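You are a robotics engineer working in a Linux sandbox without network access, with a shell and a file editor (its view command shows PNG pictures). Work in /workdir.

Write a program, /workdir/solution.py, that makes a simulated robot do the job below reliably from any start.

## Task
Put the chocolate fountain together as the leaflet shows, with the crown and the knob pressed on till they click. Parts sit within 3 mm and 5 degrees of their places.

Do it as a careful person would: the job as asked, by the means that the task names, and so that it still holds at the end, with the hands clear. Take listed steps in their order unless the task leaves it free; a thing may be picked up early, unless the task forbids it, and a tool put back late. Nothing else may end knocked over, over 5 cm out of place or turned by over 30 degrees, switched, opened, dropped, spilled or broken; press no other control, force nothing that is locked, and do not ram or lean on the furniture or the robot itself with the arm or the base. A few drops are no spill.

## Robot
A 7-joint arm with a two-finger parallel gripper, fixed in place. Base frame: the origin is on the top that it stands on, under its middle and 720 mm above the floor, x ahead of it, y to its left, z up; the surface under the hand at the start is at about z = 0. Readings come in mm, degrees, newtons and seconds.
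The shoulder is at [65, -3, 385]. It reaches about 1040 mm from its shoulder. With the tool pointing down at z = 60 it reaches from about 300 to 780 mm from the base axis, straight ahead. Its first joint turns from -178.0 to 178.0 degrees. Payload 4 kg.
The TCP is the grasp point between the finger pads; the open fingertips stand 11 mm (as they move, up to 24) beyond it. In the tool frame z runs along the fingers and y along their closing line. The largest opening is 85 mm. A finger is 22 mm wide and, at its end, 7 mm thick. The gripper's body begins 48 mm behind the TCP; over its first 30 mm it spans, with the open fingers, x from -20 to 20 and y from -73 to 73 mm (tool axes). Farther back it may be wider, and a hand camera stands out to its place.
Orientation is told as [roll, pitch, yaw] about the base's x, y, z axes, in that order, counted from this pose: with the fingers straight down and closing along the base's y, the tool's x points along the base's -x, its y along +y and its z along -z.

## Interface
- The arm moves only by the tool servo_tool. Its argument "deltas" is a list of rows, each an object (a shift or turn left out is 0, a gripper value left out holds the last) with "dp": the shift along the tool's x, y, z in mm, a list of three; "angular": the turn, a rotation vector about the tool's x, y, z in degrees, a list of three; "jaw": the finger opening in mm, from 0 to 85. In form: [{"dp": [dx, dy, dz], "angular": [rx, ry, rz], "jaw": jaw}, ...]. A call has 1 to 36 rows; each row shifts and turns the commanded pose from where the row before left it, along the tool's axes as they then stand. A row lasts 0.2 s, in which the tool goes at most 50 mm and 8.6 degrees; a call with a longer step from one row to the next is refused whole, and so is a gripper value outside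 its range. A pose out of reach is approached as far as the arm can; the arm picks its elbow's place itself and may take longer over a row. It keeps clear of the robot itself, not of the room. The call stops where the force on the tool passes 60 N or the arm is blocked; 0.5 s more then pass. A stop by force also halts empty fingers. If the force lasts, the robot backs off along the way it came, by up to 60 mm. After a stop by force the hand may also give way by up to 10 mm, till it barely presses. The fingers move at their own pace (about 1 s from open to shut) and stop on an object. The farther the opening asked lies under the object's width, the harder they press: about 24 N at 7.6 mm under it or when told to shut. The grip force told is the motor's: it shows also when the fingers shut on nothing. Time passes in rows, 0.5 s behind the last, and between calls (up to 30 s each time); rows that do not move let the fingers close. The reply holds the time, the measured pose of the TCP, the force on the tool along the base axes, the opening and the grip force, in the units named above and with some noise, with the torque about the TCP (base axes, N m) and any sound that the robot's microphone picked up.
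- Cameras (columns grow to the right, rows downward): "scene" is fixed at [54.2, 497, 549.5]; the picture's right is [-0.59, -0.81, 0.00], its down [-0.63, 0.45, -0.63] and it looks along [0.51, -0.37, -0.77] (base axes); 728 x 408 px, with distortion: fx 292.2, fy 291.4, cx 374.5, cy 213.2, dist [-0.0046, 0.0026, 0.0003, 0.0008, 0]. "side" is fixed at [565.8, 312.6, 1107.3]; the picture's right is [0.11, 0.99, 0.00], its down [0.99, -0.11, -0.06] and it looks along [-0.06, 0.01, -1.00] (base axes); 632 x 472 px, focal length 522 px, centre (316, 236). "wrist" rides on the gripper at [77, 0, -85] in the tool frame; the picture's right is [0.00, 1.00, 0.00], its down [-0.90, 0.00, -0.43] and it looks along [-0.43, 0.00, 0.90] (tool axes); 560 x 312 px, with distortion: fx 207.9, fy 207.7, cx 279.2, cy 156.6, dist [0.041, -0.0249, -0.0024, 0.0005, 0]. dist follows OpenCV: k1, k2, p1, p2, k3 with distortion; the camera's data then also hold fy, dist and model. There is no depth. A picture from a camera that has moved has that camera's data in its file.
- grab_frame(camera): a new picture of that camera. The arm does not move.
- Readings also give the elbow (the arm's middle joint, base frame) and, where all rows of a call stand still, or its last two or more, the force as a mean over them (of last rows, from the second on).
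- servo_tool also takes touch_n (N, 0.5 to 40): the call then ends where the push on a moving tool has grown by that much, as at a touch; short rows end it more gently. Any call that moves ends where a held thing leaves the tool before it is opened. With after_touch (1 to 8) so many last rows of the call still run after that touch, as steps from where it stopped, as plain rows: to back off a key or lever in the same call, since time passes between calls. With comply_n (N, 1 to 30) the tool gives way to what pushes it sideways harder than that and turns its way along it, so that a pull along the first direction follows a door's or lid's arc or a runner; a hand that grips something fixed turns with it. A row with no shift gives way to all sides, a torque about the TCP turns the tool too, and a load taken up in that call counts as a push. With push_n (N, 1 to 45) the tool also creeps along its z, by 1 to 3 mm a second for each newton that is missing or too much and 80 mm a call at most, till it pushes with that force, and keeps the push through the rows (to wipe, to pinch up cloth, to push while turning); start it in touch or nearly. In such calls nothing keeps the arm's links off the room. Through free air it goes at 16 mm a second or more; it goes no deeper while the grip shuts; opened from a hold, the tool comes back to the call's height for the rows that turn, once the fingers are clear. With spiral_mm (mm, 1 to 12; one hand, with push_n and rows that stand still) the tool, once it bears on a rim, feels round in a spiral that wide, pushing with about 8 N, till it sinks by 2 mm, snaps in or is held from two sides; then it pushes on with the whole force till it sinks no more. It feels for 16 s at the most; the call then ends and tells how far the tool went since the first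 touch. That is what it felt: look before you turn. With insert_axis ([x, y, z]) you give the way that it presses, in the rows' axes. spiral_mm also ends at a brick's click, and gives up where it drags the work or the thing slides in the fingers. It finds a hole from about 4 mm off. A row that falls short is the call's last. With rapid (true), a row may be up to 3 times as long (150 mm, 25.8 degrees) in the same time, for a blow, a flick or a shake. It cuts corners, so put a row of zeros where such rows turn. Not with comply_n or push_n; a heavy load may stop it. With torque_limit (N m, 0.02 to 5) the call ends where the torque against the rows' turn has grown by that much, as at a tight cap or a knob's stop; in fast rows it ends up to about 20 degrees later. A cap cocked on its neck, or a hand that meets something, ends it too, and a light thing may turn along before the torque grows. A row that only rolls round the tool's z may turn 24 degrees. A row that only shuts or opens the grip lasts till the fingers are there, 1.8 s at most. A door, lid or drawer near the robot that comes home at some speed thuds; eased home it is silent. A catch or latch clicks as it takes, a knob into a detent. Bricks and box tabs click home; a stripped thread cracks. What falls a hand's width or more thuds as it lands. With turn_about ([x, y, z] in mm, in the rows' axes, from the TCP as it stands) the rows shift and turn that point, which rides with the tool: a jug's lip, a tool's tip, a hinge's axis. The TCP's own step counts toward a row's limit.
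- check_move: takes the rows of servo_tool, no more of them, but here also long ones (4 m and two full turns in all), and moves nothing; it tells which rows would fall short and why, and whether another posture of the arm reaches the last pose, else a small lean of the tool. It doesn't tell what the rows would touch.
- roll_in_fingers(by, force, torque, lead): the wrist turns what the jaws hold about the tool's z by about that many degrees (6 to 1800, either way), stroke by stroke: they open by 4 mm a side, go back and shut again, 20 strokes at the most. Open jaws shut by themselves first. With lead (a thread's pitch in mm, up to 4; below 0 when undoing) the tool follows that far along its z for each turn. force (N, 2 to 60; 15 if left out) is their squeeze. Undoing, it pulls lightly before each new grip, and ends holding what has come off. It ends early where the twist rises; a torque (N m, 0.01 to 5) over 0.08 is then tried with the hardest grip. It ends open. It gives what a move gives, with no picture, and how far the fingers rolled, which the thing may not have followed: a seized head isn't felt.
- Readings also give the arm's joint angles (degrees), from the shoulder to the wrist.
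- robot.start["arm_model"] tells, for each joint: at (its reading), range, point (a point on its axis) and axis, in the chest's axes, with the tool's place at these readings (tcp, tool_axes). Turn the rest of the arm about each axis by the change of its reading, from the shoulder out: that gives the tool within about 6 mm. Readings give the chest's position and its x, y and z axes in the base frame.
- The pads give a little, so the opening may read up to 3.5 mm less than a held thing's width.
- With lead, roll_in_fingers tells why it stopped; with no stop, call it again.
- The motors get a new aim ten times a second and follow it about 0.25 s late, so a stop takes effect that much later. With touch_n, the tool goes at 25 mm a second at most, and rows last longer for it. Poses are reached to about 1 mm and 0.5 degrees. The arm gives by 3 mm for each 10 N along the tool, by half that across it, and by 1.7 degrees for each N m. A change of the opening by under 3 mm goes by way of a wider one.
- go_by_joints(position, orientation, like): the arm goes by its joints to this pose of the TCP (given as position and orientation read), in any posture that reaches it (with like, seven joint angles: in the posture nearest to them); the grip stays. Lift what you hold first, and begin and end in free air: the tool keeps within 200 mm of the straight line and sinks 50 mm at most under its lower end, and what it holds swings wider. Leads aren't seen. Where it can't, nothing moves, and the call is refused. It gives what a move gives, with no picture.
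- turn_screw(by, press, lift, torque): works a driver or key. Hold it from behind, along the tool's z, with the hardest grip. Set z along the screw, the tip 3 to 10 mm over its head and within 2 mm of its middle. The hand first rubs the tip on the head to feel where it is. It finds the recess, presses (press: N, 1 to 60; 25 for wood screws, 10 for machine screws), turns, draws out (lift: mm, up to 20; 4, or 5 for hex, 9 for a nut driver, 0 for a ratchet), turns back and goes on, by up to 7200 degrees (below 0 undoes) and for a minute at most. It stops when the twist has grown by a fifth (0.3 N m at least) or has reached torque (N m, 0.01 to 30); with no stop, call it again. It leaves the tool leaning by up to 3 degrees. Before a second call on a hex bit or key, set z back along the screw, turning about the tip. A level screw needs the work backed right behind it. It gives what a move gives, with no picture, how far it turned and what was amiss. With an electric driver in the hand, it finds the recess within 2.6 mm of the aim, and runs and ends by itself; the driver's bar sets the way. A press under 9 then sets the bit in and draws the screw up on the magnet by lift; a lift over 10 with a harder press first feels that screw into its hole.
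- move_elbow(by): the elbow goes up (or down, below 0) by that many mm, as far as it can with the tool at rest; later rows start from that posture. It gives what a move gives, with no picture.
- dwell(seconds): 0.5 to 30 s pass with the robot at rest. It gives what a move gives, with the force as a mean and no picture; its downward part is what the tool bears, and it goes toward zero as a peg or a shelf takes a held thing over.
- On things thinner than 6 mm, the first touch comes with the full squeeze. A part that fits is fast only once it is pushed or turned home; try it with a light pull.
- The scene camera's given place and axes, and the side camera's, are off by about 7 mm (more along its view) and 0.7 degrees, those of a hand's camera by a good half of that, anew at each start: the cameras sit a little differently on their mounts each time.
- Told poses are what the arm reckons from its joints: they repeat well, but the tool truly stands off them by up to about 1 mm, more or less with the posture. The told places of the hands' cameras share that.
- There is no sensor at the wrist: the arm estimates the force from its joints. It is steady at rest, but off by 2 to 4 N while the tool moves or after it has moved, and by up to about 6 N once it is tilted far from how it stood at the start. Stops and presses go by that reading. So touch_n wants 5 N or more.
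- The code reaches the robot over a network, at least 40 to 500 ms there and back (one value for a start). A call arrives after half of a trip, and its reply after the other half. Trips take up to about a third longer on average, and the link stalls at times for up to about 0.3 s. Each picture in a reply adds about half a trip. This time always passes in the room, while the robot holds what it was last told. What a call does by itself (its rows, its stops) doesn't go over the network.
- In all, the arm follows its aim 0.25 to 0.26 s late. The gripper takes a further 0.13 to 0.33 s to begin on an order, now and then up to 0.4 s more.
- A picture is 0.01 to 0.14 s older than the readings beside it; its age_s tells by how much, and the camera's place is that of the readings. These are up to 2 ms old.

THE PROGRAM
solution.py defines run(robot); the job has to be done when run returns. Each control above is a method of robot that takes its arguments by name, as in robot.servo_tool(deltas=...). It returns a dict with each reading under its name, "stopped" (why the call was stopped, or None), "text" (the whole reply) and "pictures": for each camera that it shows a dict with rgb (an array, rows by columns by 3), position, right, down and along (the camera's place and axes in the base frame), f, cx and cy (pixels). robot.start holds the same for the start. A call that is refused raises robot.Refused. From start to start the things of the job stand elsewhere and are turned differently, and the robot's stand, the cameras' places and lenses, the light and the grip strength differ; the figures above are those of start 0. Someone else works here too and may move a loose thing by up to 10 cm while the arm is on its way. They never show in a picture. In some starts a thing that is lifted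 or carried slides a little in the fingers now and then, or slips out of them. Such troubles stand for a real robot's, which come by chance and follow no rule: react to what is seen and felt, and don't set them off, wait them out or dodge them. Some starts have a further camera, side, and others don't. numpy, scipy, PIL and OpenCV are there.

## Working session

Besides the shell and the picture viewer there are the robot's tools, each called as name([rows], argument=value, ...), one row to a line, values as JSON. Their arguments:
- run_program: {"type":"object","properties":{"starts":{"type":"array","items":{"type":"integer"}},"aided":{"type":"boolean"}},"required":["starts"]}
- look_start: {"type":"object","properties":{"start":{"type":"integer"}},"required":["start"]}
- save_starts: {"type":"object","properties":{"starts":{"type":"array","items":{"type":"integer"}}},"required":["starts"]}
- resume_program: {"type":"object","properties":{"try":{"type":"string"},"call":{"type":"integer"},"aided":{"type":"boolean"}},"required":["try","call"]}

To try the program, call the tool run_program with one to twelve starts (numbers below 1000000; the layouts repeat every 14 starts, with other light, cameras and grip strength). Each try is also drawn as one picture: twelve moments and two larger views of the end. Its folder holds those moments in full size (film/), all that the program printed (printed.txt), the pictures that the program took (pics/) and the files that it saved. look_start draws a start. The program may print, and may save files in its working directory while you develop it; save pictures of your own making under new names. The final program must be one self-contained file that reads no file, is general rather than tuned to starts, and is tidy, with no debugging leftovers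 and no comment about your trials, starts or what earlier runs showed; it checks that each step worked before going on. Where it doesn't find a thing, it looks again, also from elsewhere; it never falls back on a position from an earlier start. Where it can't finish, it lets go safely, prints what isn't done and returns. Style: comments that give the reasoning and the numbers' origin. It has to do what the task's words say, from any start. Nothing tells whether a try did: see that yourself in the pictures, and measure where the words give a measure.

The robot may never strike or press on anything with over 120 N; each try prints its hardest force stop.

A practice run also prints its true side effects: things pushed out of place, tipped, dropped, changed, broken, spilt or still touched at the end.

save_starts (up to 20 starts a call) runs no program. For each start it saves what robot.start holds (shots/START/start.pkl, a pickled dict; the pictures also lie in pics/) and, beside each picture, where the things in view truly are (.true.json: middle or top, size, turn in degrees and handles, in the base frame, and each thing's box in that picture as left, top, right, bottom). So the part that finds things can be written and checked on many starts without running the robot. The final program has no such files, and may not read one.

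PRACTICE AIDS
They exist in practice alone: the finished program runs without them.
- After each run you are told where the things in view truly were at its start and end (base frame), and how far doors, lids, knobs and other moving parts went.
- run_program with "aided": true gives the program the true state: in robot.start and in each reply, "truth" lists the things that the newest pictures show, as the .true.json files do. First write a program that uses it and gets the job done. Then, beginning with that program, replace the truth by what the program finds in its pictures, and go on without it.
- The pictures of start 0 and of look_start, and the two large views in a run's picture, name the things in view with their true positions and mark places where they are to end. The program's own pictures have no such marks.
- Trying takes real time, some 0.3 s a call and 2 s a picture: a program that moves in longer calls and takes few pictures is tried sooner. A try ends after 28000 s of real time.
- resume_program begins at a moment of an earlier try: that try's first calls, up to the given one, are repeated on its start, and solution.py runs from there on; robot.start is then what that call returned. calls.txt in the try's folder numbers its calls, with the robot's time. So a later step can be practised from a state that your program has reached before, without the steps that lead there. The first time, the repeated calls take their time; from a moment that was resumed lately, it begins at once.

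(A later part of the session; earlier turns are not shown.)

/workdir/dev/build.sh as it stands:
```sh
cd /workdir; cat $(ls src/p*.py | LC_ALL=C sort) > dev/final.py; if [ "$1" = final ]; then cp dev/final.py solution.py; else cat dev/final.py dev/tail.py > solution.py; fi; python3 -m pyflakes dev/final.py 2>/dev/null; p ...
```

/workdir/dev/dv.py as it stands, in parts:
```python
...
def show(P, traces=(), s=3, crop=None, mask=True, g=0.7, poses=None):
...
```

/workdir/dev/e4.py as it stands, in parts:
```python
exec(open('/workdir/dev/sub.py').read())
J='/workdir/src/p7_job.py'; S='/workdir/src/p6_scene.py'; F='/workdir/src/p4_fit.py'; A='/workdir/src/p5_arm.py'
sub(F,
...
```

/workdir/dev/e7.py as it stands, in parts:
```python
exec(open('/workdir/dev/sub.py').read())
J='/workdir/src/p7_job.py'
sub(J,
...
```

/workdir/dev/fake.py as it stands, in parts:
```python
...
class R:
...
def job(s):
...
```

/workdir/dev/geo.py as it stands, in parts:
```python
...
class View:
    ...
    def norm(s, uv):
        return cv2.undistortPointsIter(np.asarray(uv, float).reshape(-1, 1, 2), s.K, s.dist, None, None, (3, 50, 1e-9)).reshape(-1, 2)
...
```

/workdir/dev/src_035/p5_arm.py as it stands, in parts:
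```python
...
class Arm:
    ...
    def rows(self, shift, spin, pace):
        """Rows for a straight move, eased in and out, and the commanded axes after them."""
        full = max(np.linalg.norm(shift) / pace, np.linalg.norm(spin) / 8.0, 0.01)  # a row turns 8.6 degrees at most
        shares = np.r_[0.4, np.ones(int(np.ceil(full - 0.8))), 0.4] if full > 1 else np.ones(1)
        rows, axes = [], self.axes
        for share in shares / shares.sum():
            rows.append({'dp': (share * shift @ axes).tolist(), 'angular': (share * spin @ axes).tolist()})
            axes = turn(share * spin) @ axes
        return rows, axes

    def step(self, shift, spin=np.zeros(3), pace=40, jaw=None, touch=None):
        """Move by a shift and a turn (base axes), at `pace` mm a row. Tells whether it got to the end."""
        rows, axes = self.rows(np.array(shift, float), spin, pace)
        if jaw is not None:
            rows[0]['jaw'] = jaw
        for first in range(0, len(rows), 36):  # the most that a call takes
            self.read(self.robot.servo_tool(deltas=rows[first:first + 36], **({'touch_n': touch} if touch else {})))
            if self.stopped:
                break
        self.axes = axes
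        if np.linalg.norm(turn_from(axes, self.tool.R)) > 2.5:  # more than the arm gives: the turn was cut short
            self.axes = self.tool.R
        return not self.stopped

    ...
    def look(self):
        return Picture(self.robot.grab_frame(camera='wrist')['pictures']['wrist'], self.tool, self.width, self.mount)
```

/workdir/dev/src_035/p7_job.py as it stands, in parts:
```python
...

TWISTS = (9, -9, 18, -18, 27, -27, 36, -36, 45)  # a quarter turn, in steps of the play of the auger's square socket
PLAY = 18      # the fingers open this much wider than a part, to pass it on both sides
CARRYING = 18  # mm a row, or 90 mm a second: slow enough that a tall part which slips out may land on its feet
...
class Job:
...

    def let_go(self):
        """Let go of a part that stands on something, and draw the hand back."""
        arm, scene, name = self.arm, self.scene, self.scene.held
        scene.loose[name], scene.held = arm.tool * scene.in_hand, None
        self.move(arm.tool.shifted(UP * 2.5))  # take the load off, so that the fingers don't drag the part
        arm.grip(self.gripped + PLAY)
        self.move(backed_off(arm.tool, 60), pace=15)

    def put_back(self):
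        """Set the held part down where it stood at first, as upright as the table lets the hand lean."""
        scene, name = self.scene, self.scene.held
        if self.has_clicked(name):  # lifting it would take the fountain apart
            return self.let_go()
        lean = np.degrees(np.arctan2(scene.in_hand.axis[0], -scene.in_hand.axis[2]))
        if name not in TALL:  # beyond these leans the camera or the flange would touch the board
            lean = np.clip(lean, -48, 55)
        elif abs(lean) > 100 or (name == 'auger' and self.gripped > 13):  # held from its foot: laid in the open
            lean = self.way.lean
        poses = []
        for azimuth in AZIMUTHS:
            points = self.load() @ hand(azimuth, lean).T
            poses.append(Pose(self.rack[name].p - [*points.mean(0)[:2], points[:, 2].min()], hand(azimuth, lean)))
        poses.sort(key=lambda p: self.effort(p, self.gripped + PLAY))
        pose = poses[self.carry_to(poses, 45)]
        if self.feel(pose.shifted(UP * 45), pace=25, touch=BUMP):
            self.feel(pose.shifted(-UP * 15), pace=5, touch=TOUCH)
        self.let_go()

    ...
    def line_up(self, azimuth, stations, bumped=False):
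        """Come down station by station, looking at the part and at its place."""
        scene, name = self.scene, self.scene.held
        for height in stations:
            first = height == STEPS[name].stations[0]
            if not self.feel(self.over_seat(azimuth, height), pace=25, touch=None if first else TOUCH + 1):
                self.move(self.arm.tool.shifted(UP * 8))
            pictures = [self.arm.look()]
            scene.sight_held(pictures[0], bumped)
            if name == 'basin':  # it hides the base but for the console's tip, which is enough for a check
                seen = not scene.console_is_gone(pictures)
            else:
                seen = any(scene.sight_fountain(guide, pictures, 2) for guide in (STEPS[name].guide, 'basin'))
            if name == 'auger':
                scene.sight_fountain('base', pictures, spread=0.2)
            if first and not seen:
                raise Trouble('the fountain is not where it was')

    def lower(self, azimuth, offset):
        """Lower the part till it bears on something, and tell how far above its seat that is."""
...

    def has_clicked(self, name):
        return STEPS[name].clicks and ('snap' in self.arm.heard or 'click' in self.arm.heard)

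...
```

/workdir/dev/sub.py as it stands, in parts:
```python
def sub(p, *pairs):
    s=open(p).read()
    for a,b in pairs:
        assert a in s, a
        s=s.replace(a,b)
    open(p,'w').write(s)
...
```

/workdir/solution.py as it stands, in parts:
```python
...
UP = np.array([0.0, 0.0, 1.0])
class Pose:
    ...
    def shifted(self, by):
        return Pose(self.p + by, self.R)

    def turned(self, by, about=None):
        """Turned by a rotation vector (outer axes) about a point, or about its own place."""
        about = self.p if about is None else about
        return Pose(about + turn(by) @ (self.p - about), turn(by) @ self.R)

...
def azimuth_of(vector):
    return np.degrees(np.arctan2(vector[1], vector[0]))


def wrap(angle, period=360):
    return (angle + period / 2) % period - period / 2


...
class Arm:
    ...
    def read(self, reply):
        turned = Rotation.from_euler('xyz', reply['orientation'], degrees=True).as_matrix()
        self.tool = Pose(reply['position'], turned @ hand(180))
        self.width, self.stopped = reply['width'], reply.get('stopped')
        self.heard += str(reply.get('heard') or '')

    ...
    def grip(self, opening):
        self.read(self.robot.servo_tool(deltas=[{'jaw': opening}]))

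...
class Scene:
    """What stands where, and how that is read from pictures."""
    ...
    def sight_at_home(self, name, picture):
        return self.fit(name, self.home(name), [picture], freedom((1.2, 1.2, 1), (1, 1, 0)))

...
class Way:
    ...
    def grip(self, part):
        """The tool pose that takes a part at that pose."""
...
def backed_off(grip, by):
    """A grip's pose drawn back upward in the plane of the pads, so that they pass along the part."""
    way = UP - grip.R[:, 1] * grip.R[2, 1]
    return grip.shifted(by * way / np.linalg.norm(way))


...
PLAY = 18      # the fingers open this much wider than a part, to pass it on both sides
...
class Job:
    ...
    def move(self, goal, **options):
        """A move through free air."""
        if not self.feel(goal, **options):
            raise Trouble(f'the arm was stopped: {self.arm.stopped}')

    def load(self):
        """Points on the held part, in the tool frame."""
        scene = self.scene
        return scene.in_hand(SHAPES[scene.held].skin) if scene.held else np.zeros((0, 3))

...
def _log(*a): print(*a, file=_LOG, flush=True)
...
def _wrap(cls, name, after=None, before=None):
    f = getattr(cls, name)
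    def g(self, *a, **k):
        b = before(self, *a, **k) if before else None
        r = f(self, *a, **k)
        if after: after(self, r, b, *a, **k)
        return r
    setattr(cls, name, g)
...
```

run_program(starts=[300,301,302,303,304,305,306,307], aided=true)

```text
start 300: the program ran to its end; ended at 424 s after 194 calls; force stops 0; side effects: none; picture: runs/036_start300/film.png
truly, at the start (base frame, mm): chocolate fountain base middle [408.0, 402.0, 43.0], turned 76.0 degrees; fountain basin middle [366.0, 53.0, 27.0], turned 92.0 degrees; fountain auger middle [512.0, 36.0, 92.0], turned 92.0 degrees; fountain tower middle [514.0, -35.0, 92.0], turned 92.0 degrees; largest fountain tier middle [331.0, 617.0, 22.0], turned 87.0 degrees; large fountain tier middle [482.0, 739.0, 22.0], turned 87.0 degrees; small fountain tier middle [475.0, 601.0, 22.0], turned 87.0 degrees; smallest fountain tier middle [333.0, 757.0, 22.0], turned 87.0 degrees; fountain crown middle [510.0, 101.0, 21.0], turned 92.0 degrees; control knob middle [508.0, 168.0, 19.0], turned 92.0 degrees; blue drying board middle [411.0, 55.0, 12.0], turned 92.0 degrees
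truly, at the end (base frame, mm): chocolate fountain base middle [408.0, 402.0, 43.0], turned 76.0 degrees; fountain basin middle [377.0, 409.0, 78.0], turned 122.0 degrees; fountain auger middle [376.0, 410.0, 155.0], turned 78.0 degrees; fountain tower middle [377.0, 409.0, 147.0], turned 143.0 degrees; largest fountain tier middle [331.0, 617.0, 22.0], turned 87.0 degrees; large fountain tier middle [482.0, 739.0, 22.0], turned 87.0 degrees; small fountain tier middle [475.0, 601.0, 22.0], turned 87.0 degrees; smallest fountain tier middle [333.0, 757.0, 22.0], turned 87.0 degrees; fountain crown middle [510.0, 101.0, 21.0], turned 92.0 degrees; control knob middle [508.0, 168.0, 19.0], turned 92.0 degrees; leaflet middle [106.0, 443.0, 133.0], turned 96.0 degrees; teal drying board middle [404.0, 674.0, 5.0], turned 87.0 degrees
look_for basin 23
Fitting the auger: the auger slipped out of the fingers.
look_for auger 101
The fountain is put together.
b0 a7 a0 <1.3> t1 | calls 194 sim 424
held:-9/96/0 held:1/95/0 down:1/72/0 up:1/74/0 open:2/72/0 back-auger:2/72/0 pressed:2/72/0 back-tower:2/72/0

start 301: the program ran to its end; ended at 265 s after 123 calls; force stops 0; side effects: none; picture: runs/036_start301/film.png
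truly, at the start (base frame, mm): chocolate fountain base middle [402.0, 346.0, 43.0], turned 120.0 degrees; fountain basin middle [360.0, 56.0, 27.0], turned 93.0 degrees; fountain auger middle [506.0, 40.0, 92.0], turned 93.0 degrees; fountain tower middle [509.0, -31.0, 92.0], turned 93.0 degrees; largest fountain tier middle [345.0, 575.0, 22.0], turned 91.0 degrees; large fountain tier middle [487.0, 705.0, 22.0], turned 91.0 degrees; small fountain tier middle [490.0, 567.0, 22.0], turned 91.0 degrees; smallest fountain tier middle [337.0, 715.0, 22.0], turned 91.0 degrees; fountain crown middle [503.0, 105.0, 21.0], turned 93.0 degrees; control knob middle [499.0, 172.0, 19.0], turned 93.0 degrees; blue drying board middle [405.0, 58.0, 12.0], turned 93.0 degrees
truly, at the end (base frame, mm): chocolate fountain base middle [402.0, 346.0, 43.0], turned 120.0 degrees; fountain basin middle [374.0, 329.0, 78.0], turned 162.0 degrees; fountain auger middle [374.0, 330.0, 155.0], turned 121.0 degrees; fountain tower middle [374.0, 329.0, 147.0], turned 142.0 degrees; largest fountain tier middle [345.0, 575.0, 22.0], turned 91.0 degrees; large fountain tier middle [487.0, 705.0, 22.0], turned 91.0 degrees; small fountain tier middle [490.0, 567.0, 22.0], turned 91.0 degrees; smallest fountain tier middle [337.0, 715.0, 22.0], turned 91.0 degrees; fountain crown middle [503.0, 105.0, 21.0], turned 93.0 degrees; control knob middle [499.0, 172.0, 19.0], turned 93.0 degrees; leaflet middle [135.0, 481.0, 133.0], turned 87.0 degrees; blue drying board middle [405.0, 58.0, 12.0], turned 93.0 degrees; teal drying board middle [414.0, 636.0, 5.0], turned 91.0 degrees
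The fountain is put together.
b1 a1 <1.3> (slid 21) t1 | calls 123 sim 265
held:0/95/0 down:0/72/0 up:0/75/0 open:1/72/0 back-auger:1/72/0 pressed:1/72/0 back-tower:1/72/0

start 302: the program ran to its end; ended at 235 s after 126 calls; force stops 0; side effects: none; picture: runs/036_start302/film.png
truly, at the start (base frame, mm): chocolate fountain base middle [424.0, 361.0, 43.0], turned 94.0 degrees; fountain basin middle [365.0, 53.0, 27.0], turned 90.0 degrees; fountain auger middle [510.0, 32.0, 92.0], turned 90.0 degrees; fountain tower middle [510.0, -39.0, 92.0], turned 90.0 degrees; largest fountain tier middle [335.0, 570.0, 22.0], turned 93.0 degrees; large fountain tier middle [474.0, 705.0, 22.0], turned 93.0 degrees; small fountain tier middle [481.0, 567.0, 22.0], turned 93.0 degrees; smallest fountain tier middle [324.0, 710.0, 22.0], turned 93.0 degrees; fountain crown middle [510.0, 97.0, 21.0], turned 90.0 degrees; control knob middle [510.0, 164.0, 19.0], turned 90.0 degrees; blue drying board middle [410.0, 54.0, 12.0], turned 90.0 degrees
truly, at the end (base frame, mm): chocolate fountain base middle [424.0, 361.0, 43.0], turned 94.0 degrees; fountain basin middle [393.0, 359.0, 78.0], turned 130.0 degrees; fountain auger middle [392.0, 359.0, 155.0], turned 94.0 degrees; fountain tower middle [393.0, 359.0, 147.0], turned 141.0 degrees; largest fountain tier middle [335.0, 570.0, 22.0], turned 93.0 degrees; large fountain tier middle [474.0, 705.0, 22.0], turned 93.0 degrees; small fountain tier middle [481.0, 567.0, 22.0], turned 93.0 degrees; smallest fountain tier middle [324.0, 710.0, 22.0], turned 93.0 degrees; fountain crown middle [510.0, 97.0, 21.0], turned 90.0 degrees; control knob middle [510.0, 164.0, 19.0], turned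 90.0 degrees; leaflet middle [109.0, 409.0, 133.0], turned 92.0 degrees; teal drying board middle [403.0, 633.0, 5.0], turned 93.0 degrees; blue drying board middle [410.0, 54.0, 12.0], turned 90.0 degrees
The fountain is put together.
b0 a-0 <1.4> t0 | calls 126 sim 235
held:-1/96/0 down:-1/72/0 up:-1/74/0 open:-1/72/0 back-auger:-1/72/0 pressed:-1/72/0 back-tower:0/72/0

start 303: the program ran to its end; ended at 266 s after 123 calls; force stops 0; side effects: none; picture: runs/036_start303/film.png
truly, at the start (base frame, mm): chocolate fountain base middle [383.0, 338.0, 43.0], turned 107.0 degrees; fountain basin middle [359.0, 54.0, 27.0], turned 93.0 degrees; fountain auger middle [505.0, 39.0, 92.0], turned 93.0 degrees; fountain tower middle [508.0, -32.0, 92.0], turned 93.0 degrees; largest fountain tier middle [341.0, 590.0, 22.0], turned 86.0 degrees; large fountain tier middle [495.0, 707.0, 22.0], turned 86.0 degrees; small fountain tier middle [485.0, 570.0, 22.0], turned 86.0 degrees; smallest fountain tier middle [346.0, 730.0, 22.0], turned 86.0 degrees; fountain crown middle [501.0, 104.0, 21.0], turned 93.0 degrees; control knob middle [498.0, 171.0, 19.0], turned 93.0 degrees; leaflet middle [115.0, 388.0, 133.0], turned 86.0 degrees; blue drying board middle [404.0, 56.0, 12.0], turned 93.0 degrees; teal drying board middle [415.0, 645.0, 5.0], turned 86.0 degrees
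truly, at the end (base frame, mm): chocolate fountain base middle [383.0, 338.0, 43.0], turned 107.0 degrees; fountain basin middle [353.0, 328.0, 78.0], turned 142.0 degrees; fountain auger middle [353.0, 329.0, 155.0], turned 107.0 degrees; fountain tower middle [354.0, 328.0, 147.0], turned 147.0 degrees; largest fountain tier middle [341.0, 590.0, 22.0], turned 86.0 degrees; large fountain tier middle [495.0, 707.0, 22.0], turned 86.0 degrees; small fountain tier middle [485.0, 570.0, 22.0], turned 86.0 degrees; smallest fountain tier middle [346.0, 730.0, 22.0], turned 86.0 degrees; fountain crown middle [501.0, 104.0, 21.0], turned 93.0 degrees; control knob middle [498.0, 171.0, 19.0], turned 93.0 degrees; leaflet middle [115.0, 388.0, 133.0], turned 86.0 degrees; blue drying board middle [404.0, 56.0, 12.0], turned 93.0 degrees
The fountain is put together.
b0 a-0 <1.1> t1 | calls 123 sim 265
held:0/97/0 down:-1/72/0 up:-1/74/0 open:-4/72/0 back-auger:-4/72/0 pressed:-4/72/0 back-tower:0/72/0

start 304: the program ran to its end; ended at 217 s after 123 calls; force stops 0; side effects: none; picture: runs/036_start304/film.png
truly, at the start (base frame, mm): chocolate fountain base middle [442.0, 350.0, 43.0], turned 104.0 degrees; fountain basin middle [370.0, 54.0, 27.0], turned 91.0 degrees; fountain auger middle [515.0, 35.0, 92.0], turned 91.0 degrees; fountain tower middle [517.0, -36.0, 92.0], turned 91.0 degrees; largest fountain tier middle [343.0, 611.0, 22.0], turned 90.0 degrees; large fountain tier middle [489.0, 738.0, 22.0], turned 90.0 degrees; small fountain tier middle [488.0, 600.0, 22.0], turned 90.0 degrees; smallest fountain tier middle [339.0, 751.0, 22.0], turned 90.0 degrees; fountain crown middle [514.0, 100.0, 21.0], turned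 91.0 degrees; control knob middle [513.0, 167.0, 19.0], turned 91.0 degrees; blue drying board middle [415.0, 55.0, 12.0], turned 91.0 degrees; leaflet middle [117.0, 465.0, 133.0], turned 100.0 degrees
truly, at the end (base frame, mm): chocolate fountain base middle [442.0, 350.0, 43.0], turned 104.0 degrees; fountain basin middle [412.0, 342.0, 78.0], turned 139.0 degrees; fountain auger middle [411.0, 342.0, 155.0], turned 110.0 degrees; fountain tower middle [412.0, 342.0, 147.0], turned 132.0 degrees; largest fountain tier middle [343.0, 611.0, 22.0], turned 90.0 degrees; large fountain tier middle [489.0, 738.0, 22.0], turned 90.0 degrees; small fountain tier middle [488.0, 600.0, 22.0], turned 90.0 degrees; smallest fountain tier middle [339.0, 751.0, 22.0], turned 90.0 degrees; fountain crown middle [514.0, 100.0, 21.0], turned 91.0 degrees; control knob middle [513.0, 167.0, 19.0], turned 91.0 degrees; leaflet middle [117.0, 465.0, 133.0], turned 100.0 degrees; blue drying board middle [415.0, 55.0, 12.0], turned 91.0 degrees
The fountain is put together.
b-0 a-0 <1.3> t-0 | calls 123 sim 217
held:6/96/0 down:6/72/1 up:6/74/1 open:6/72/0 back-auger:6/72/0 pressed:6/72/0 back-tower:6/72/0

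start 305: the program ran to its end; ended at 306 s after 149 calls; force stops 0; side effects: none; picture: runs/036_start305/film.png
truly, at the start (base frame, mm): chocolate fountain base middle [391.0, 376.0, 43.0], turned 87.0 degrees; fountain basin middle [355.0, 57.0, 27.0], turned 90.0 degrees; fountain auger middle [500.0, 36.0, 92.0], turned 90.0 degrees; fountain tower middle [501.0, -35.0, 92.0], turned 90.0 degrees; largest fountain tier middle [337.0, 551.0, 22.0], turned 96.0 degrees; large fountain tier middle [467.0, 694.0, 22.0], turned 96.0 degrees; small fountain tier middle [483.0, 557.0, 22.0], turned 96.0 degrees; smallest fountain tier middle [317.0, 690.0, 22.0], turned 96.0 degrees; fountain crown middle [499.0, 101.0, 21.0], turned 90.0 degrees; control knob middle [499.0, 168.0, 19.0], turned 90.0 degrees; leaflet middle [115.0, 456.0, 133.0], turned 96.0 degrees; teal drying board middle [400.0, 618.0, 5.0], turned 96.0 degrees
truly, at the end (base frame, mm): chocolate fountain base middle [391.0, 376.0, 43.0], turned 87.0 degrees; fountain basin middle [359.0, 377.0, 78.0], turned 111.0 degrees; fountain auger middle [359.0, 377.0, 155.0], turned 88.0 degrees; fountain tower middle [359.0, 377.0, 147.0], turned 141.0 degrees; largest fountain tier middle [337.0, 551.0, 22.0], turned 96.0 degrees; large fountain tier middle [467.0, 694.0, 22.0], turned 96.0 degrees; small fountain tier middle [483.0, 557.0, 22.0], turned 96.0 degrees; smallest fountain tier middle [317.0, 690.0, 22.0], turned 96.0 degrees; fountain crown middle [499.0, 101.0, 21.0], turned 90.0 degrees; control knob middle [499.0, 168.0, 19.0], turned 90.0 degrees; leaflet middle [115.0, 456.0, 133.0], turned 96.0 degrees; teal drying board middle [400.0, 618.0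, 5.0], turned 96.0 degrees
look_for basin 23
The fountain is put together.
b0 a0 <1.1> t1 | calls 149 sim 306
held:0/96/0 down:1/72/0 up:1/74/0 open:1/72/0 back-auger:1/72/0 pressed:1/72/0 back-tower:1/72/0

start 306: the program ran to its end; ended at 246 s after 126 calls; force stops 0; side effects: none; picture: runs/036_start306/film.png
truly, at the start (base frame, mm): chocolate fountain base middle [438.0, 380.0, 43.0], turned 59.0 degrees; fountain basin middle [359.0, 48.0, 27.0], turned 92.0 degrees; fountain auger middle [505.0, 31.0, 92.0], turned 92.0 degrees; fountain tower middle [507.0, -40.0, 92.0], turned 92.0 degrees; largest fountain tier middle [344.0, 597.0, 22.0], turned 87.0 degrees; large fountain tier middle [494.0, 718.0, 22.0], turned 87.0 degrees; small fountain tier middle [488.0, 580.0, 22.0], turned 87.0 degrees; smallest fountain tier middle [345.0, 737.0, 22.0], turned 87.0 degrees; fountain crown middle [502.0, 95.0, 21.0], turned 92.0 degrees; control knob middle [500.0, 162.0, 19.0], turned 92.0 degrees; leaflet middle [126.0, 382.0, 133.0], turned 91.0 degrees; teal drying board middle [416.0, 653.0, 5.0], turned 87.0 degrees
truly, at the end (base frame, mm): chocolate fountain base middle [438.0, 380.0, 43.0], turned 59.0 degrees; fountain basin middle [411.0, 396.0, 78.0], turned 100.0 degrees; fountain auger middle [411.0, 397.0, 155.0], turned 56.0 degrees; fountain tower middle [410.0, 396.0, 147.0], turned 155.0 degrees; largest fountain tier middle [344.0, 597.0, 22.0], turned 87.0 degrees; large fountain tier middle [494.0, 718.0, 22.0], turned 87.0 degrees; small fountain tier middle [488.0, 580.0, 22.0], turned 87.0 degrees; smallest fountain tier middle [345.0, 737.0, 22.0], turned 87.0 degrees; fountain crown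 middle [502.0, 95.0, 21.0], turned 92.0 degrees; control knob middle [500.0, 162.0, 19.0], turned 92.0 degrees; leaflet middle [126.0, 382.0, 133.0], turned 91.0 degrees; teal drying board middle [416.0, 653.0, 5.0], turned 87.0 degrees
The fountain is put together.
b-0 a0 <1.4> t0 | calls 126 sim 246
held:0/96/0 down:0/72/0 up:0/74/0 open:-3/72/0 back-auger:-3/72/0 pressed:-3/72/0 back-tower:-3/72/0

start 307: the program ran to its end; ended at 218 s after 124 calls; force stops 0; side effects: none; picture: runs/036_start307/film.png
truly, at the start (base frame, mm): chocolate fountain base middle [384.0, 335.0, 43.0], turned 87.0 degrees; fountain basin middle [361.0, 36.0, 27.0], turned 97.0 degrees; fountain auger middle [507.0, 33.0, 92.0], turned 97.0 degrees; fountain tower middle [516.0, -38.0, 92.0], turned 97.0 degrees; largest fountain tier middle [330.0, 600.0, 22.0], turned 94.0 degrees; large fountain tier middle [467.0, 736.0, 22.0], turned 94.0 degrees; small fountain tier middle [476.0, 599.0, 22.0], turned 94.0 degrees; smallest fountain tier middle [316.0, 739.0, 22.0], turned 94.0 degrees; fountain crown middle [499.0, 97.0, 21.0], turned 97.0 degrees; control knob middle [490.0, 163.0, 19.0], turned 97.0 degrees; blue drying board middle [405.0, 42.0, 12.0], turned 97.0 degrees
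truly, at the end (base frame, mm): chocolate fountain base middle [384.0, 335.0, 43.0], turned 87.0 degrees; fountain basin middle [353.0, 337.0, 78.0], turned 128.0 degrees; fountain auger middle [352.0, 337.0, 155.0], turned 86.0 degrees; fountain tower middle [352.0, 337.0, 147.0], turned 149.0 degrees; largest fountain tier middle [330.0, 600.0, 22.0], turned 94.0 degrees; large fountain tier middle [467.0, 736.0, 22.0], turned 94.0 degrees; small fountain tier middle [476.0, 599.0, 22.0], turned 94.0 degrees; smallest fountain tier middle [316.0, 739.0, 22.0], turned 94.0 degrees; fountain crown middle [499.0, 97.0, 21.0], turned 97.0 degrees; control knob middle [490.0, 163.0, 19.0], turned 97.0 degrees; leaflet middle [128.0, 437.0, 133.0], turned 92.0 degrees; blue drying board middle [405.0, 42.0, 12.0], turned 97.0 degrees
The fountain is put together.
b-1 a-0 <1.6> t0 | calls 124 sim 218
held:0/97/0 down:0/72/0 up:0/74/0 open:-2/72/0 back-auger:-2/72/0 pressed:-2/72/0 back-tower:-1/72/0
```

```bash
cd /workdir && python3 - <<'E'
import pickle
w=lambda a:(a+45)%90-45
m=pickle.load(open('runs/036_start304/meta.pkl','rb'))
print([(x['n'],t['yaw'],t['foot_top_z'][0]) for x in m for t in x['truth'] if 'auger' in t['name']])
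E
grep -n "TAKEN auger" -A45 runs/036_start304/log.txt | grep -v "fit " | cut -c1-200 | head -30
cat > dev/yawtail2.py <<'E'

# ---- experiment: feel the socket's play
def _ya(job):
    job.arm.robot.grab_frame(camera='wrist')
    t = _S['truth'].get('fountain auger'); b = _S['truth'].get('chocolate fountain base')
    if b: _S['by'] = b['yaw']
    return f"{wrap(t['yaw'] - _S['by'], 90):.0f}/{t['foot_top_z'][0]:.0f}/{t['tilt']:.0f} base{_S['by']}"
def _twist(job, deg, per, lim):
    arm = job.arm; n = int(abs(deg) / per)
    r = arm.robot.servo_tool(deltas=[{'angular': [0, 0, -np.sign(deg) * per]}] * n, **({'torque_limit': lim} if lim else {}))
    arm.read(r); arm.axes = arm.tool.R
    return f"az{wrap(azimuth_of(-arm.tool.R[:, 1]) - _S['az0']):.1f} T{r['torque'][2]:.3f} {'S' if r['stopped'] else '-'}"
_old = Job.let_go
def _let_go(self):
    arm, scene, name = self.arm, self.scene, self.scene.held
    if name != 'auger': return _old(self)
    _S['az0'] = azimuth_of(-arm.tool.R[:, 1])
    print('down', _ya(self), _S['last']['torque'], _S['last']['gripper_force'])
    for lim, per in ((0.03, 1), (0.06, 1), (0.06, 0.6)):
        print(lim, per, '|', _twist(self, 18, per, lim), _ya(self), '|', _twist(self, -21, per, lim), _ya(self), '|', _twist(self, 7, 1, 0), _ya(self))
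    _log('PROFILE', [_twist(self, 1.5, 1.5, 0) for _ in range(7)], _ya(self), [_twist(self, -1.5, 1.5, 0) for _ in range(5)], _ya(self))
    scene.loose[name], scene.held = arm.tool * scene.in_hand, None
    a = _ya(self)
    arm.grip(self.gripped + PLAY)
    b = _ya(self)
    self.move(backed_off(arm.tool, 60), pace=15)
    print('release', a, b, _ya(self))
Job.let_go = _let_go
Scene.missing = property(lambda s: [n for n in ('basin', 'auger') if n not in s.built])
E
bash dev/build.sh && cat dev/yawtail2.py >> solution.py
```

```text
[(4, 91.0, 9.0), (6, 91.0, 9.0), (8, 91.0, 9.0), (10, 91.0, 9.0), (12, 91.0, 9.0), (15, 91.0, 9.0), (19, 91.0, 9.0), (23, 91.0, 9.0), (27, 91.0, 9.0), (32, 91.0, 9.0), (34, 91.0, 9.0), (37, 91.0, 9.0), (46, 91.0, 9.0), (52, 91.0, 9.0), (57, 91.0, 9.0), (59, 91.0, 9.0), (62, 91.0, 9.0), (70, 110.0, 142.0), (72, 110.0, 96.0), (84, 110.0, 72.0), (94, 110.0, 72.0), (96, 110.0, 72.0), (99, 110.0, 72.0), (107, 110.0, 72.0), (109, 110.0, 72.0), (111, 110.0, 72.0), (113, 110.0, 72.0), (122, 110.0, 72.0)]
136:TAKEN auger Way(azimuth=0, lean=0, hold=140, width=9.6, cost=0, past=(), roll=0) [-1.0 0.0 164.5] tilt[0.1 -0.2]
137-  #66 t144 step[-207.8 135.6 2.2] {'pace': 18, 'jaw': None} p[307.9 170.7 199.5] err[-0.5 -0.1 0.0] [0.0 -0.2 -0.2] F[-0 -1 -1] w9.9  [42 20 9 130 -6 30 -14]
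138-  #67 t146 step[0.5 0.1 106.3] {'pace': 18, 'jaw': None} p[308.2 171.6 306.6] err[-0.2 0.8 0.8] [0.2 0.1 0.2] F[-1 0 -2] w9.9  [43 6 10 120 -2 53 -19]
139-  #68 t150 step[104.1 170.2 -0.8] {'pace': 18, 'jaw': None} p[413.0 341.8 305.6] err[0.7 0.0 -0.2] [0.0 -0.2 -0.3] F[-1 -0 -0] w9.9  [51 29 10 87 -6 64 -26]
140-  #69 t150 step[-0.7 -0.0 0.2] {'pace': 25, 'touch': None} p[411.8 341.3 305.6] err[-0.5 -0.5 -0.2] [-0.1 0.3 0.2] F[-0 -0 -1] w9.9  
141-  #70 LOOK
147-   HELD [-0.3 -0.0 164.0] change [0.7 -0.0 -0.5] [-0.0 0.4 -0.0]
150-  #71 t153 step[1.4 1.1 -46.3] {'pace': 25, 'touch': 8} p[413.8 342.9 258.8] err[0.6 0.5 -0.5] [0.0 -0.1 0.2] F[0 0 -0] w9.9  
151-  #72 LOOK
157-   HELD [-1.2 0.1 164.4] change [-0.9 0.1 0.4] [-0.0 -0.5 0.0]
160-  #74 t155 step[-1.0 -0.4 -5.1] {'pace': 4, 'touch': 7} p[412.4 342.4 253.8] err[-0.4 -0.1 0.1] [-0.1 -0.2 -0.3] F[0 1 -1] w9.9  
161-  #75 t155 step[0.4 0.1 -1.6] {'touch': 7} p[412.9 342.4 253.2] err[0.1 -0.1 1.0] [-0.1 0.3 0.2] F[-0 0 -1] w9.9  
162-  #76 t158 step[-0.1 0.1 -25.5] {'pace': 3, 'touch': 7} p[413.6 343.0 235.4] err[0.8 0.5 7.7] [-0.1 -0.2 0.2] F[-1 -0 -0] w9.9 stopped in row 10: the force on the tool changed by as much  
163-   GAP -0.3 az 13.011188538187845 off [0.0 0.0 0.0] lateral [1.4 0.2]
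164-  #78 t159 step[0.0 0.0 2.5] {} p[412.8 342.8 237.7] err[-0.8 -0.2 -0.2] [-0.1 -0.0 -0.0] F[-0 -1 -0] w9.9  
165-  #80 grip 27.9 w27.5 g0.0 moved[0.1 -0.2 -0.2] F[-0 -1 -0]
166-  #82 t162 step[0.0 -0.1 60.0] {'pace': 15} p[412.7 342.6 298.1] err[-0.2 0.1 0.6] [0.0 0.0 0.0] F[-0 0 -1] w27.5  
167-  #84 LOOK
169-  #85 t164 step[-0.9 0.3 -17.6] {'pace': 48, 'jaw': 0} p[412.1 342.1 280.7] err[0.3 -0.8 0.2] [-0.1 0.2 0.0] F[0 1 -0] w0.0  
170-  #86 t165 step[-0.3 0.8 -0.2] {'pace': 25} p[411.7 343.2 280.2] err[-0.1 0.3 -0.3] [-0.1 0.1 -0.1] F[-0 1 -0] w0.0  
171-  #87 t167 step[0.1 -0.3 -22.5] {'pace': 3, 'touch': 7} p[413.1 343.5 261.8] err[1.3 0.6 4.1] [0.3 -0.2 -0.1] F[-0 -0 6] w0.0  
172-  #88 t168 step[-1.3 -0.6 38.7] {'pace': 15} p[410.7 341.9 296.0] err[-1.1 -1.0 -4.5] [-0.4 0.2 -0.1] F[-1 -1 -1] w0.0  
173-PRESSED auger 1.3
174-FETCH tower
175-  #90 t170 step[0.0 0.0 104.0] {} p[410.7 342.1 401.0] err[0.0 0.2 1.0] [0.1 -0.1 0.0] F[-0 0 -0] w0.0  [46 26 2 74 -1 80 -4]
176-  #93 t174 step[116.5 -334.9 -141.7] {'pace': 48, 'jaw': 85} p[516.6 -35.6 278.5] err[-0.2 -0.3 0.5] [-0.4 0.1 0.2] F[-1 1 -0] w85.1  [8 28 18 96 -9 58 13]
177-  #94 LOOK
181-  #95 t176 step[0.1 0.2 -59.7] {'jaw': 51.9} p[516.7 -35.0 218.4] err[0.0 0.4 -0.4] [0.1 -0.1 -0.2] F[0 -0 -2] w51.8  
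1621 dev/final.py
```

run_program(starts=[302,303,304,306], aided=true)

```text
start 302: the program ran to its end; ended at 221 s after 122 calls; force stops 0; side effects: none; picture: runs/037_start302/film.png
truly, at the start (base frame, mm): chocolate fountain base middle [424.0, 361.0, 43.0], turned 94.0 degrees; fountain basin middle [365.0, 53.0, 27.0], turned 90.0 degrees; fountain auger middle [510.0, 32.0, 92.0], turned 90.0 degrees; fountain tower middle [510.0, -39.0, 92.0], turned 90.0 degrees; largest fountain tier middle [335.0, 570.0, 22.0], turned 93.0 degrees; large fountain tier middle [474.0, 705.0, 22.0], turned 93.0 degrees; small fountain tier middle [481.0, 567.0, 22.0], turned 93.0 degrees; smallest fountain tier middle [324.0, 710.0, 22.0], turned 93.0 degrees; fountain crown middle [510.0, 97.0, 21.0], turned 90.0 degrees; control knob middle [510.0, 164.0, 19.0], turned 90.0 degrees; blue drying board middle [410.0, 54.0, 12.0], turned 90.0 degrees
truly, at the end (base frame, mm): chocolate fountain base middle [424.0, 361.0, 43.0], turned 94.0 degrees; fountain basin middle [392.0, 360.0, 78.0], turned 129.0 degrees; fountain auger middle [392.0, 359.0, 155.0], turned 94.0 degrees; fountain tower middle [510.0, -39.0, 92.0], turned 90.0 degrees; largest fountain tier middle [335.0, 570.0, 22.0], turned 93.0 degrees; large fountain tier middle [474.0, 705.0, 22.0], turned 93.0 degrees; small fountain tier middle [481.0, 567.0, 22.0], turned 93.0 degrees; smallest fountain tier middle [324.0, 710.0, 22.0], turned 93.0 degrees; fountain crown middle [510.0, 97.0, 21.0], turned 90.0 degrees; control knob middle [510.0, 164.0, 19.0], turned 90.0 degrees; leaflet middle [109.0, 409.0, 133.0], turned 92.0 degrees; teal drying board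 middle [403.0, 633.0, 5.0], turned 93.0 degrees; blue drying board middle [410.0, 54.0, 12.0], turned 90.0 degrees
down 0/72/0 base94.0 [0.15, 0.2, -0.01] 28.2
0.03 1 | az1.9 T-0.140 S 2/72/0 base94.0 | az-8.6 T-0.020 S -9/72/0 base94.0 | az-1.7 T-0.030 - -2/72/0 base94.0
0.06 1 | az8.2 T-0.130 S 8/72/0 base94.0 | az-7.8 T0.050 S -8/72/0 base94.0 | az-1.0 T0.090 - -1/72/0 base94.0
0.06 0.6 | az3.1 T-0.110 S 3/72/0 base94.0 | az-12.1 T0.100 S -10/72/0 base94.0 | az-4.9 T0.080 - -3/72/0 base94.0
release 0/72/0 base94.0 0/72/0 base94.0 0/72/0 base94.0
The fountain is put together.
b-0 a-0 <1.4> | calls 122 sim 221

start 303: the program ran to its end; ended at 333 s after 146 calls; force stops 0; side effects: none; picture: runs/037_start303/film.png
truly, at the start (base frame, mm): chocolate fountain base middle [383.0, 338.0, 43.0], turned 107.0 degrees; fountain basin middle [359.0, 54.0, 27.0], turned 93.0 degrees; fountain auger middle [505.0, 39.0, 92.0], turned 93.0 degrees; fountain tower middle [508.0, -32.0, 92.0], turned 93.0 degrees; largest fountain tier middle [341.0, 590.0, 22.0], turned 86.0 degrees; large fountain tier middle [495.0, 707.0, 22.0], turned 86.0 degrees; small fountain tier middle [485.0, 570.0, 22.0], turned 86.0 degrees; smallest fountain tier middle [346.0, 730.0, 22.0], turned 86.0 degrees; fountain crown middle [501.0, 104.0, 21.0], turned 93.0 degrees; control knob middle [498.0, 171.0, 19.0], turned 93.0 degrees; leaflet middle [115.0, 388.0, 133.0], turned 86.0 degrees; blue drying board middle [404.0, 56.0, 12.0], turned 93.0 degrees; teal drying board middle [415.0, 645.0, 5.0], turned 86.0 degrees
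truly, at the end (base frame, mm): chocolate fountain base middle [383.0, 338.0, 43.0], turned 107.0 degrees; fountain basin middle [353.0, 329.0, 78.0], turned 154.0 degrees; fountain auger middle [353.0, 329.0, 155.0], turned 112.0 degrees; fountain tower middle [508.0, -32.0, 92.0], turned 93.0 degrees; largest fountain tier middle [341.0, 590.0, 22.0], turned 86.0 degrees; large fountain tier middle [495.0, 707.0, 22.0], turned 86.0 degrees; small fountain tier middle [485.0, 570.0, 22.0], turned 86.0 degrees; smallest fountain tier middle [346.0, 730.0, 22.0], turned 86.0 degrees; fountain crown middle [501.0, 104.0, 21.0], turned 93.0 degrees; control knob middle [498.0, 171.0, 19.0], turned 93.0 degrees; leaflet middle [115.0, 388.0, 133.0], turned 86.0 degrees; blue drying board middle [404.0, 56.0, 12.0], turned 93.0 degrees
look_for basin 23
down -2/72/0 base107.0 [0.08, 0.03, 0.16] 42.7
0.03 1 | az12.1 T0.070 S 9/72/1 base107.0 | az11.5 T-0.020 S 9/72/1 base107.0 | az18.4 T-0.140 - 12/72/0 base107.0
0.06 1 | az23.4 T-0.160 S 13/72/0 base107.0 | az20.9 T-0.060 S 10/72/0 base107.0 | az27.7 T-0.210 - 14/72/0 base107.0
0.06 0.6 | az46.0 T-0.020 - 11/72/0 base107.0 | az45.3 T0.010 S 10/72/0 base107.0 | az52.4 T-0.110 - 13/72/0 base107.0
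release 5/72/0 base107.0 5/72/0 base107.0 5/72/0 base107.0
The fountain is put together.
b-0 a0 <1.1> | calls 146 sim 333

start 304: the program ran to its end; ended at 205 s after 121 calls; force stops 0; side effects: none; picture: runs/037_start304/film.png
truly, at the start (base frame, mm): chocolate fountain base middle [442.0, 350.0, 43.0], turned 104.0 degrees; fountain basin middle [370.0, 54.0, 27.0], turned 91.0 degrees; fountain auger middle [515.0, 35.0, 92.0], turned 91.0 degrees; fountain tower middle [517.0, -36.0, 92.0], turned 91.0 degrees; largest fountain tier middle [343.0, 611.0, 22.0], turned 90.0 degrees; large fountain tier middle [489.0, 738.0, 22.0], turned 90.0 degrees; small fountain tier middle [488.0, 600.0, 22.0], turned 90.0 degrees; smallest fountain tier middle [339.0, 751.0, 22.0], turned 90.0 degrees; fountain crown middle [514.0, 100.0, 21.0], turned 91.0 degrees; control knob middle [513.0, 167.0, 19.0], turned 91.0 degrees; blue drying board middle [415.0, 55.0, 12.0], turned 91.0 degrees; leaflet middle [117.0, 465.0, 133.0], turned 100.0 degrees
truly, at the end (base frame, mm): chocolate fountain base middle [442.0, 350.0, 43.0], turned 104.0 degrees; fountain basin middle [411.0, 343.0, 78.0], turned 139.0 degrees; fountain auger middle [411.0, 342.0, 155.0], turned 107.0 degrees; fountain tower middle [517.0, -36.0, 92.0], turned 91.0 degrees; largest fountain tier middle [343.0, 611.0, 22.0], turned 90.0 degrees; large fountain tier middle [489.0, 738.0, 22.0], turned 90.0 degrees; small fountain tier middle [488.0, 600.0, 22.0], turned 90.0 degrees; smallest fountain tier middle [339.0, 751.0, 22.0], turned 90.0 degrees; fountain crown middle [514.0, 100.0, 21.0], turned 91.0 degrees; control knob middle [513.0, 167.0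, 19.0], turned 91.0 degrees; leaflet middle [117.0, 465.0, 133.0], turned 100.0 degrees; blue drying board middle [415.0, 55.0, 12.0], turned 91.0 degrees
down 0/72/0 base104.0 [0.1, -0.02, 0.08] 28.2
0.03 1 | az12.1 T-0.060 S 10/72/0 base104.0 | az11.1 T0.020 S 9/72/0 base104.0 | az17.8 T-0.050 - 10/72/0 base104.0
0.06 1 | az30.4 T-0.110 S 11/72/0 base104.0 | az28.7 T0.040 S 9/72/0 base104.0 | az35.7 T-0.100 - 12/72/0 base104.0
0.06 0.6 | az38.5 T-0.130 S 11/72/0 base104.0 | az25.8 T0.080 S -2/72/0 base104.0 | az32.6 T0.020 - 5/72/0 base104.0
release 3/72/0 base104.0 3/72/0 base104.0 3/72/0 base104.0
The fountain is put together.
b0 a-1 <1.3> | calls 121 sim 205

start 306: the program ran to its end; ended at 229 s after 119 calls; force stops 0; side effects: none; picture: runs/037_start306/film.png
truly, at the start (base frame, mm): chocolate fountain base middle [438.0, 380.0, 43.0], turned 59.0 degrees; fountain basin middle [359.0, 48.0, 27.0], turned 92.0 degrees; fountain auger middle [505.0, 31.0, 92.0], turned 92.0 degrees; fountain tower middle [507.0, -40.0, 92.0], turned 92.0 degrees; largest fountain tier middle [344.0, 597.0, 22.0], turned 87.0 degrees; large fountain tier middle [494.0, 718.0, 22.0], turned 87.0 degrees; small fountain tier middle [488.0, 580.0, 22.0], turned 87.0 degrees; smallest fountain tier middle [345.0, 737.0, 22.0], turned 87.0 degrees; fountain crown middle [502.0, 95.0, 21.0], turned 92.0 degrees; control knob middle [500.0, 162.0, 19.0], turned 92.0 degrees; leaflet middle [126.0, 382.0, 133.0], turned 91.0 degrees; teal drying board middle [416.0, 653.0, 5.0], turned 87.0 degrees
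truly, at the end (base frame, mm): chocolate fountain base middle [438.0, 380.0, 43.0], turned 59.0 degrees; fountain basin middle [411.0, 396.0, 78.0], turned 99.0 degrees; fountain auger middle [411.0, 397.0, 155.0], turned 63.0 degrees; fountain tower middle [507.0, -40.0, 92.0], turned 92.0 degrees; largest fountain tier middle [344.0, 597.0, 22.0], turned 87.0 degrees; large fountain tier middle [494.0, 718.0, 22.0], turned 87.0 degrees; small fountain tier middle [488.0, 580.0, 22.0], turned 87.0 degrees; smallest fountain tier middle [345.0, 737.0, 22.0], turned 87.0 degrees; fountain crown middle [502.0, 95.0, 21.0], turned 92.0 degrees; control knob middle [500.0, 162.0, 19.0], turned 92.0 degrees; leaflet middle [126.0, 382.0, 133.0], turned 91.0 degrees; teal drying board middle [416.0, 653.0, 5.0], turned 87.0 degrees
down -1/72/1 base59.0 [-0.17, 0.2, -0.02] 32.8
0.03 1 | az13.1 T-0.100 S 10/72/1 base59.0 | az6.0 T0.050 S 3/72/1 base59.0 | az12.8 T-0.050 - 10/72/0 base59.0
0.06 1 | az15.2 T-0.100 S 11/72/0 base59.0 | az10.1 T0.020 S 6/72/0 base59.0 | az17.1 T-0.110 - 11/72/0 base59.0
0.06 0.6 | az35.0 T-0.050 - 12/72/0 base59.0 | az18.4 T0.120 S -5/72/0 base59.0 | az25.5 T0.070 - 2/72/0 base59.0
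release 4/72/0 base59.0 4/72/0 base59.0 4/72/0 base59.0
The fountain is put together.
b-0 a-0 <1.4> | calls 119 sim 229
```

```bash
cd /workdir && cat dev/sub.py && python3 - <<'E'
exec(open('/workdir/dev/sub.py').read())
sub('src/p7_job.py',
("""TWISTS = (9, -9, 18, -18, 27, -27, 36, -36, 45)  # a quarter turn, in steps of the play of the auger's square socket
""","""SLACK = 11     # the auger's square socket can turn this far each way on the shaft
TWISTS = (9, -9, 18, -18, 27, -27, 36, -36, 45)  # a quarter turn, in steps within that slack
"""),
('''    def let_go(self):
        """Let go of a part that stands on something, and draw the hand back."""''',
'''    def let_go(self, ease=2.5):
        """Let go of a part that stands on something, and draw the hand back."""'''),
("self.move(arm.tool.shifted(UP * 2.5))  # take","self.move(arm.tool.shifted(UP * ease))  # take"),
('''    def has_clicked(self, name):''',
'''    def square_up(self):
        """Turn the auger to the middle of its slack, since it could sit more than 5 degrees off and that doesn't show.

        First it goes to one end, where the pads slide round its thin rod at a harmless 0.15 N m, then halfway back.
        """
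        for degrees in (2 * SLACK, -SLACK):
            self.move(self.arm.tool.turned(UP * degrees, about=self.scene.base.p), pace=2)

    def has_clicked(self, name):'''),
('''        self.let_go()
        fit = scene.sight_at_home(name, arm.look())''',
'''        if name == 'auger':
            self.square_up()
            self.let_go(ease=0)  # lifted at all, it would spin as it dropped back
        else:
            self.let_go()
        fit = scene.sight_at_home(name, arm.look())'''))
sub('src/p5_arm.py',
("        full = max(np.linalg.norm(shift) / pace, np.linalg.norm(spin) / 8.0, 0.01)  # a row turns 8.6 degrees at most\n",
 "        full = max(np.linalg.norm(shift) / pace, np.linalg.norm(spin) / min(pace, 8), 0.01)  # a row may turn by 8.6\n"),
("at `pace` mm a row. Tells","at `pace` mm or degrees a row. Tells"))
E
cat > dev/yawtail3.py <<'E'

# ---- experiment: centring the auger after a forced turn
def _ya(job):
    job.arm.robot.grab_frame(camera='wrist')
    t = _S['truth'].get('fountain auger'); b = _S['truth'].get('chocolate fountain base')
    if b: _S['by'] = b['yaw']
    return f"{wrap(t['yaw'] - _S['by'], 90):.0f}/{t['foot_top_z'][0]:.0f}/{t['tilt']:.0f}"
_sq = Job.square_up
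def _square(self):
    out = []
    for off in (0, -20, 3, -20):
        self.move(self.arm.tool.turned(UP * off, about=self.scene.base.p), pace=2)
        a = _ya(self); _sq(self); out.append(a + ' -> ' + _ya(self))
    print(' | '.join(out), 'base', _S['by'])
Job.square_up = _square
_wrap(Job, 'press', lambda s, r, b, *a, **k: print('pressed', _ya(s)))
Scene.missing = property(lambda s: [n for n in ('basin', 'auger', 'tower') if n not in s.built])
E
bash dev/build.sh && cat dev/yawtail3.py >> solution.py
```

```text
def sub(p, *pairs):
    s=open(p).read()
    for a,b in pairs:
        assert a in s, a
        s=s.replace(a,b)
    open(p,'w').write(s)
def between(p, a, b, new):
    s=open(p).read(); i=s.index(a); j=s.index(b,i); open(p,'w').write(s[:i]+new+s[j:])
1634 dev/final.py
```

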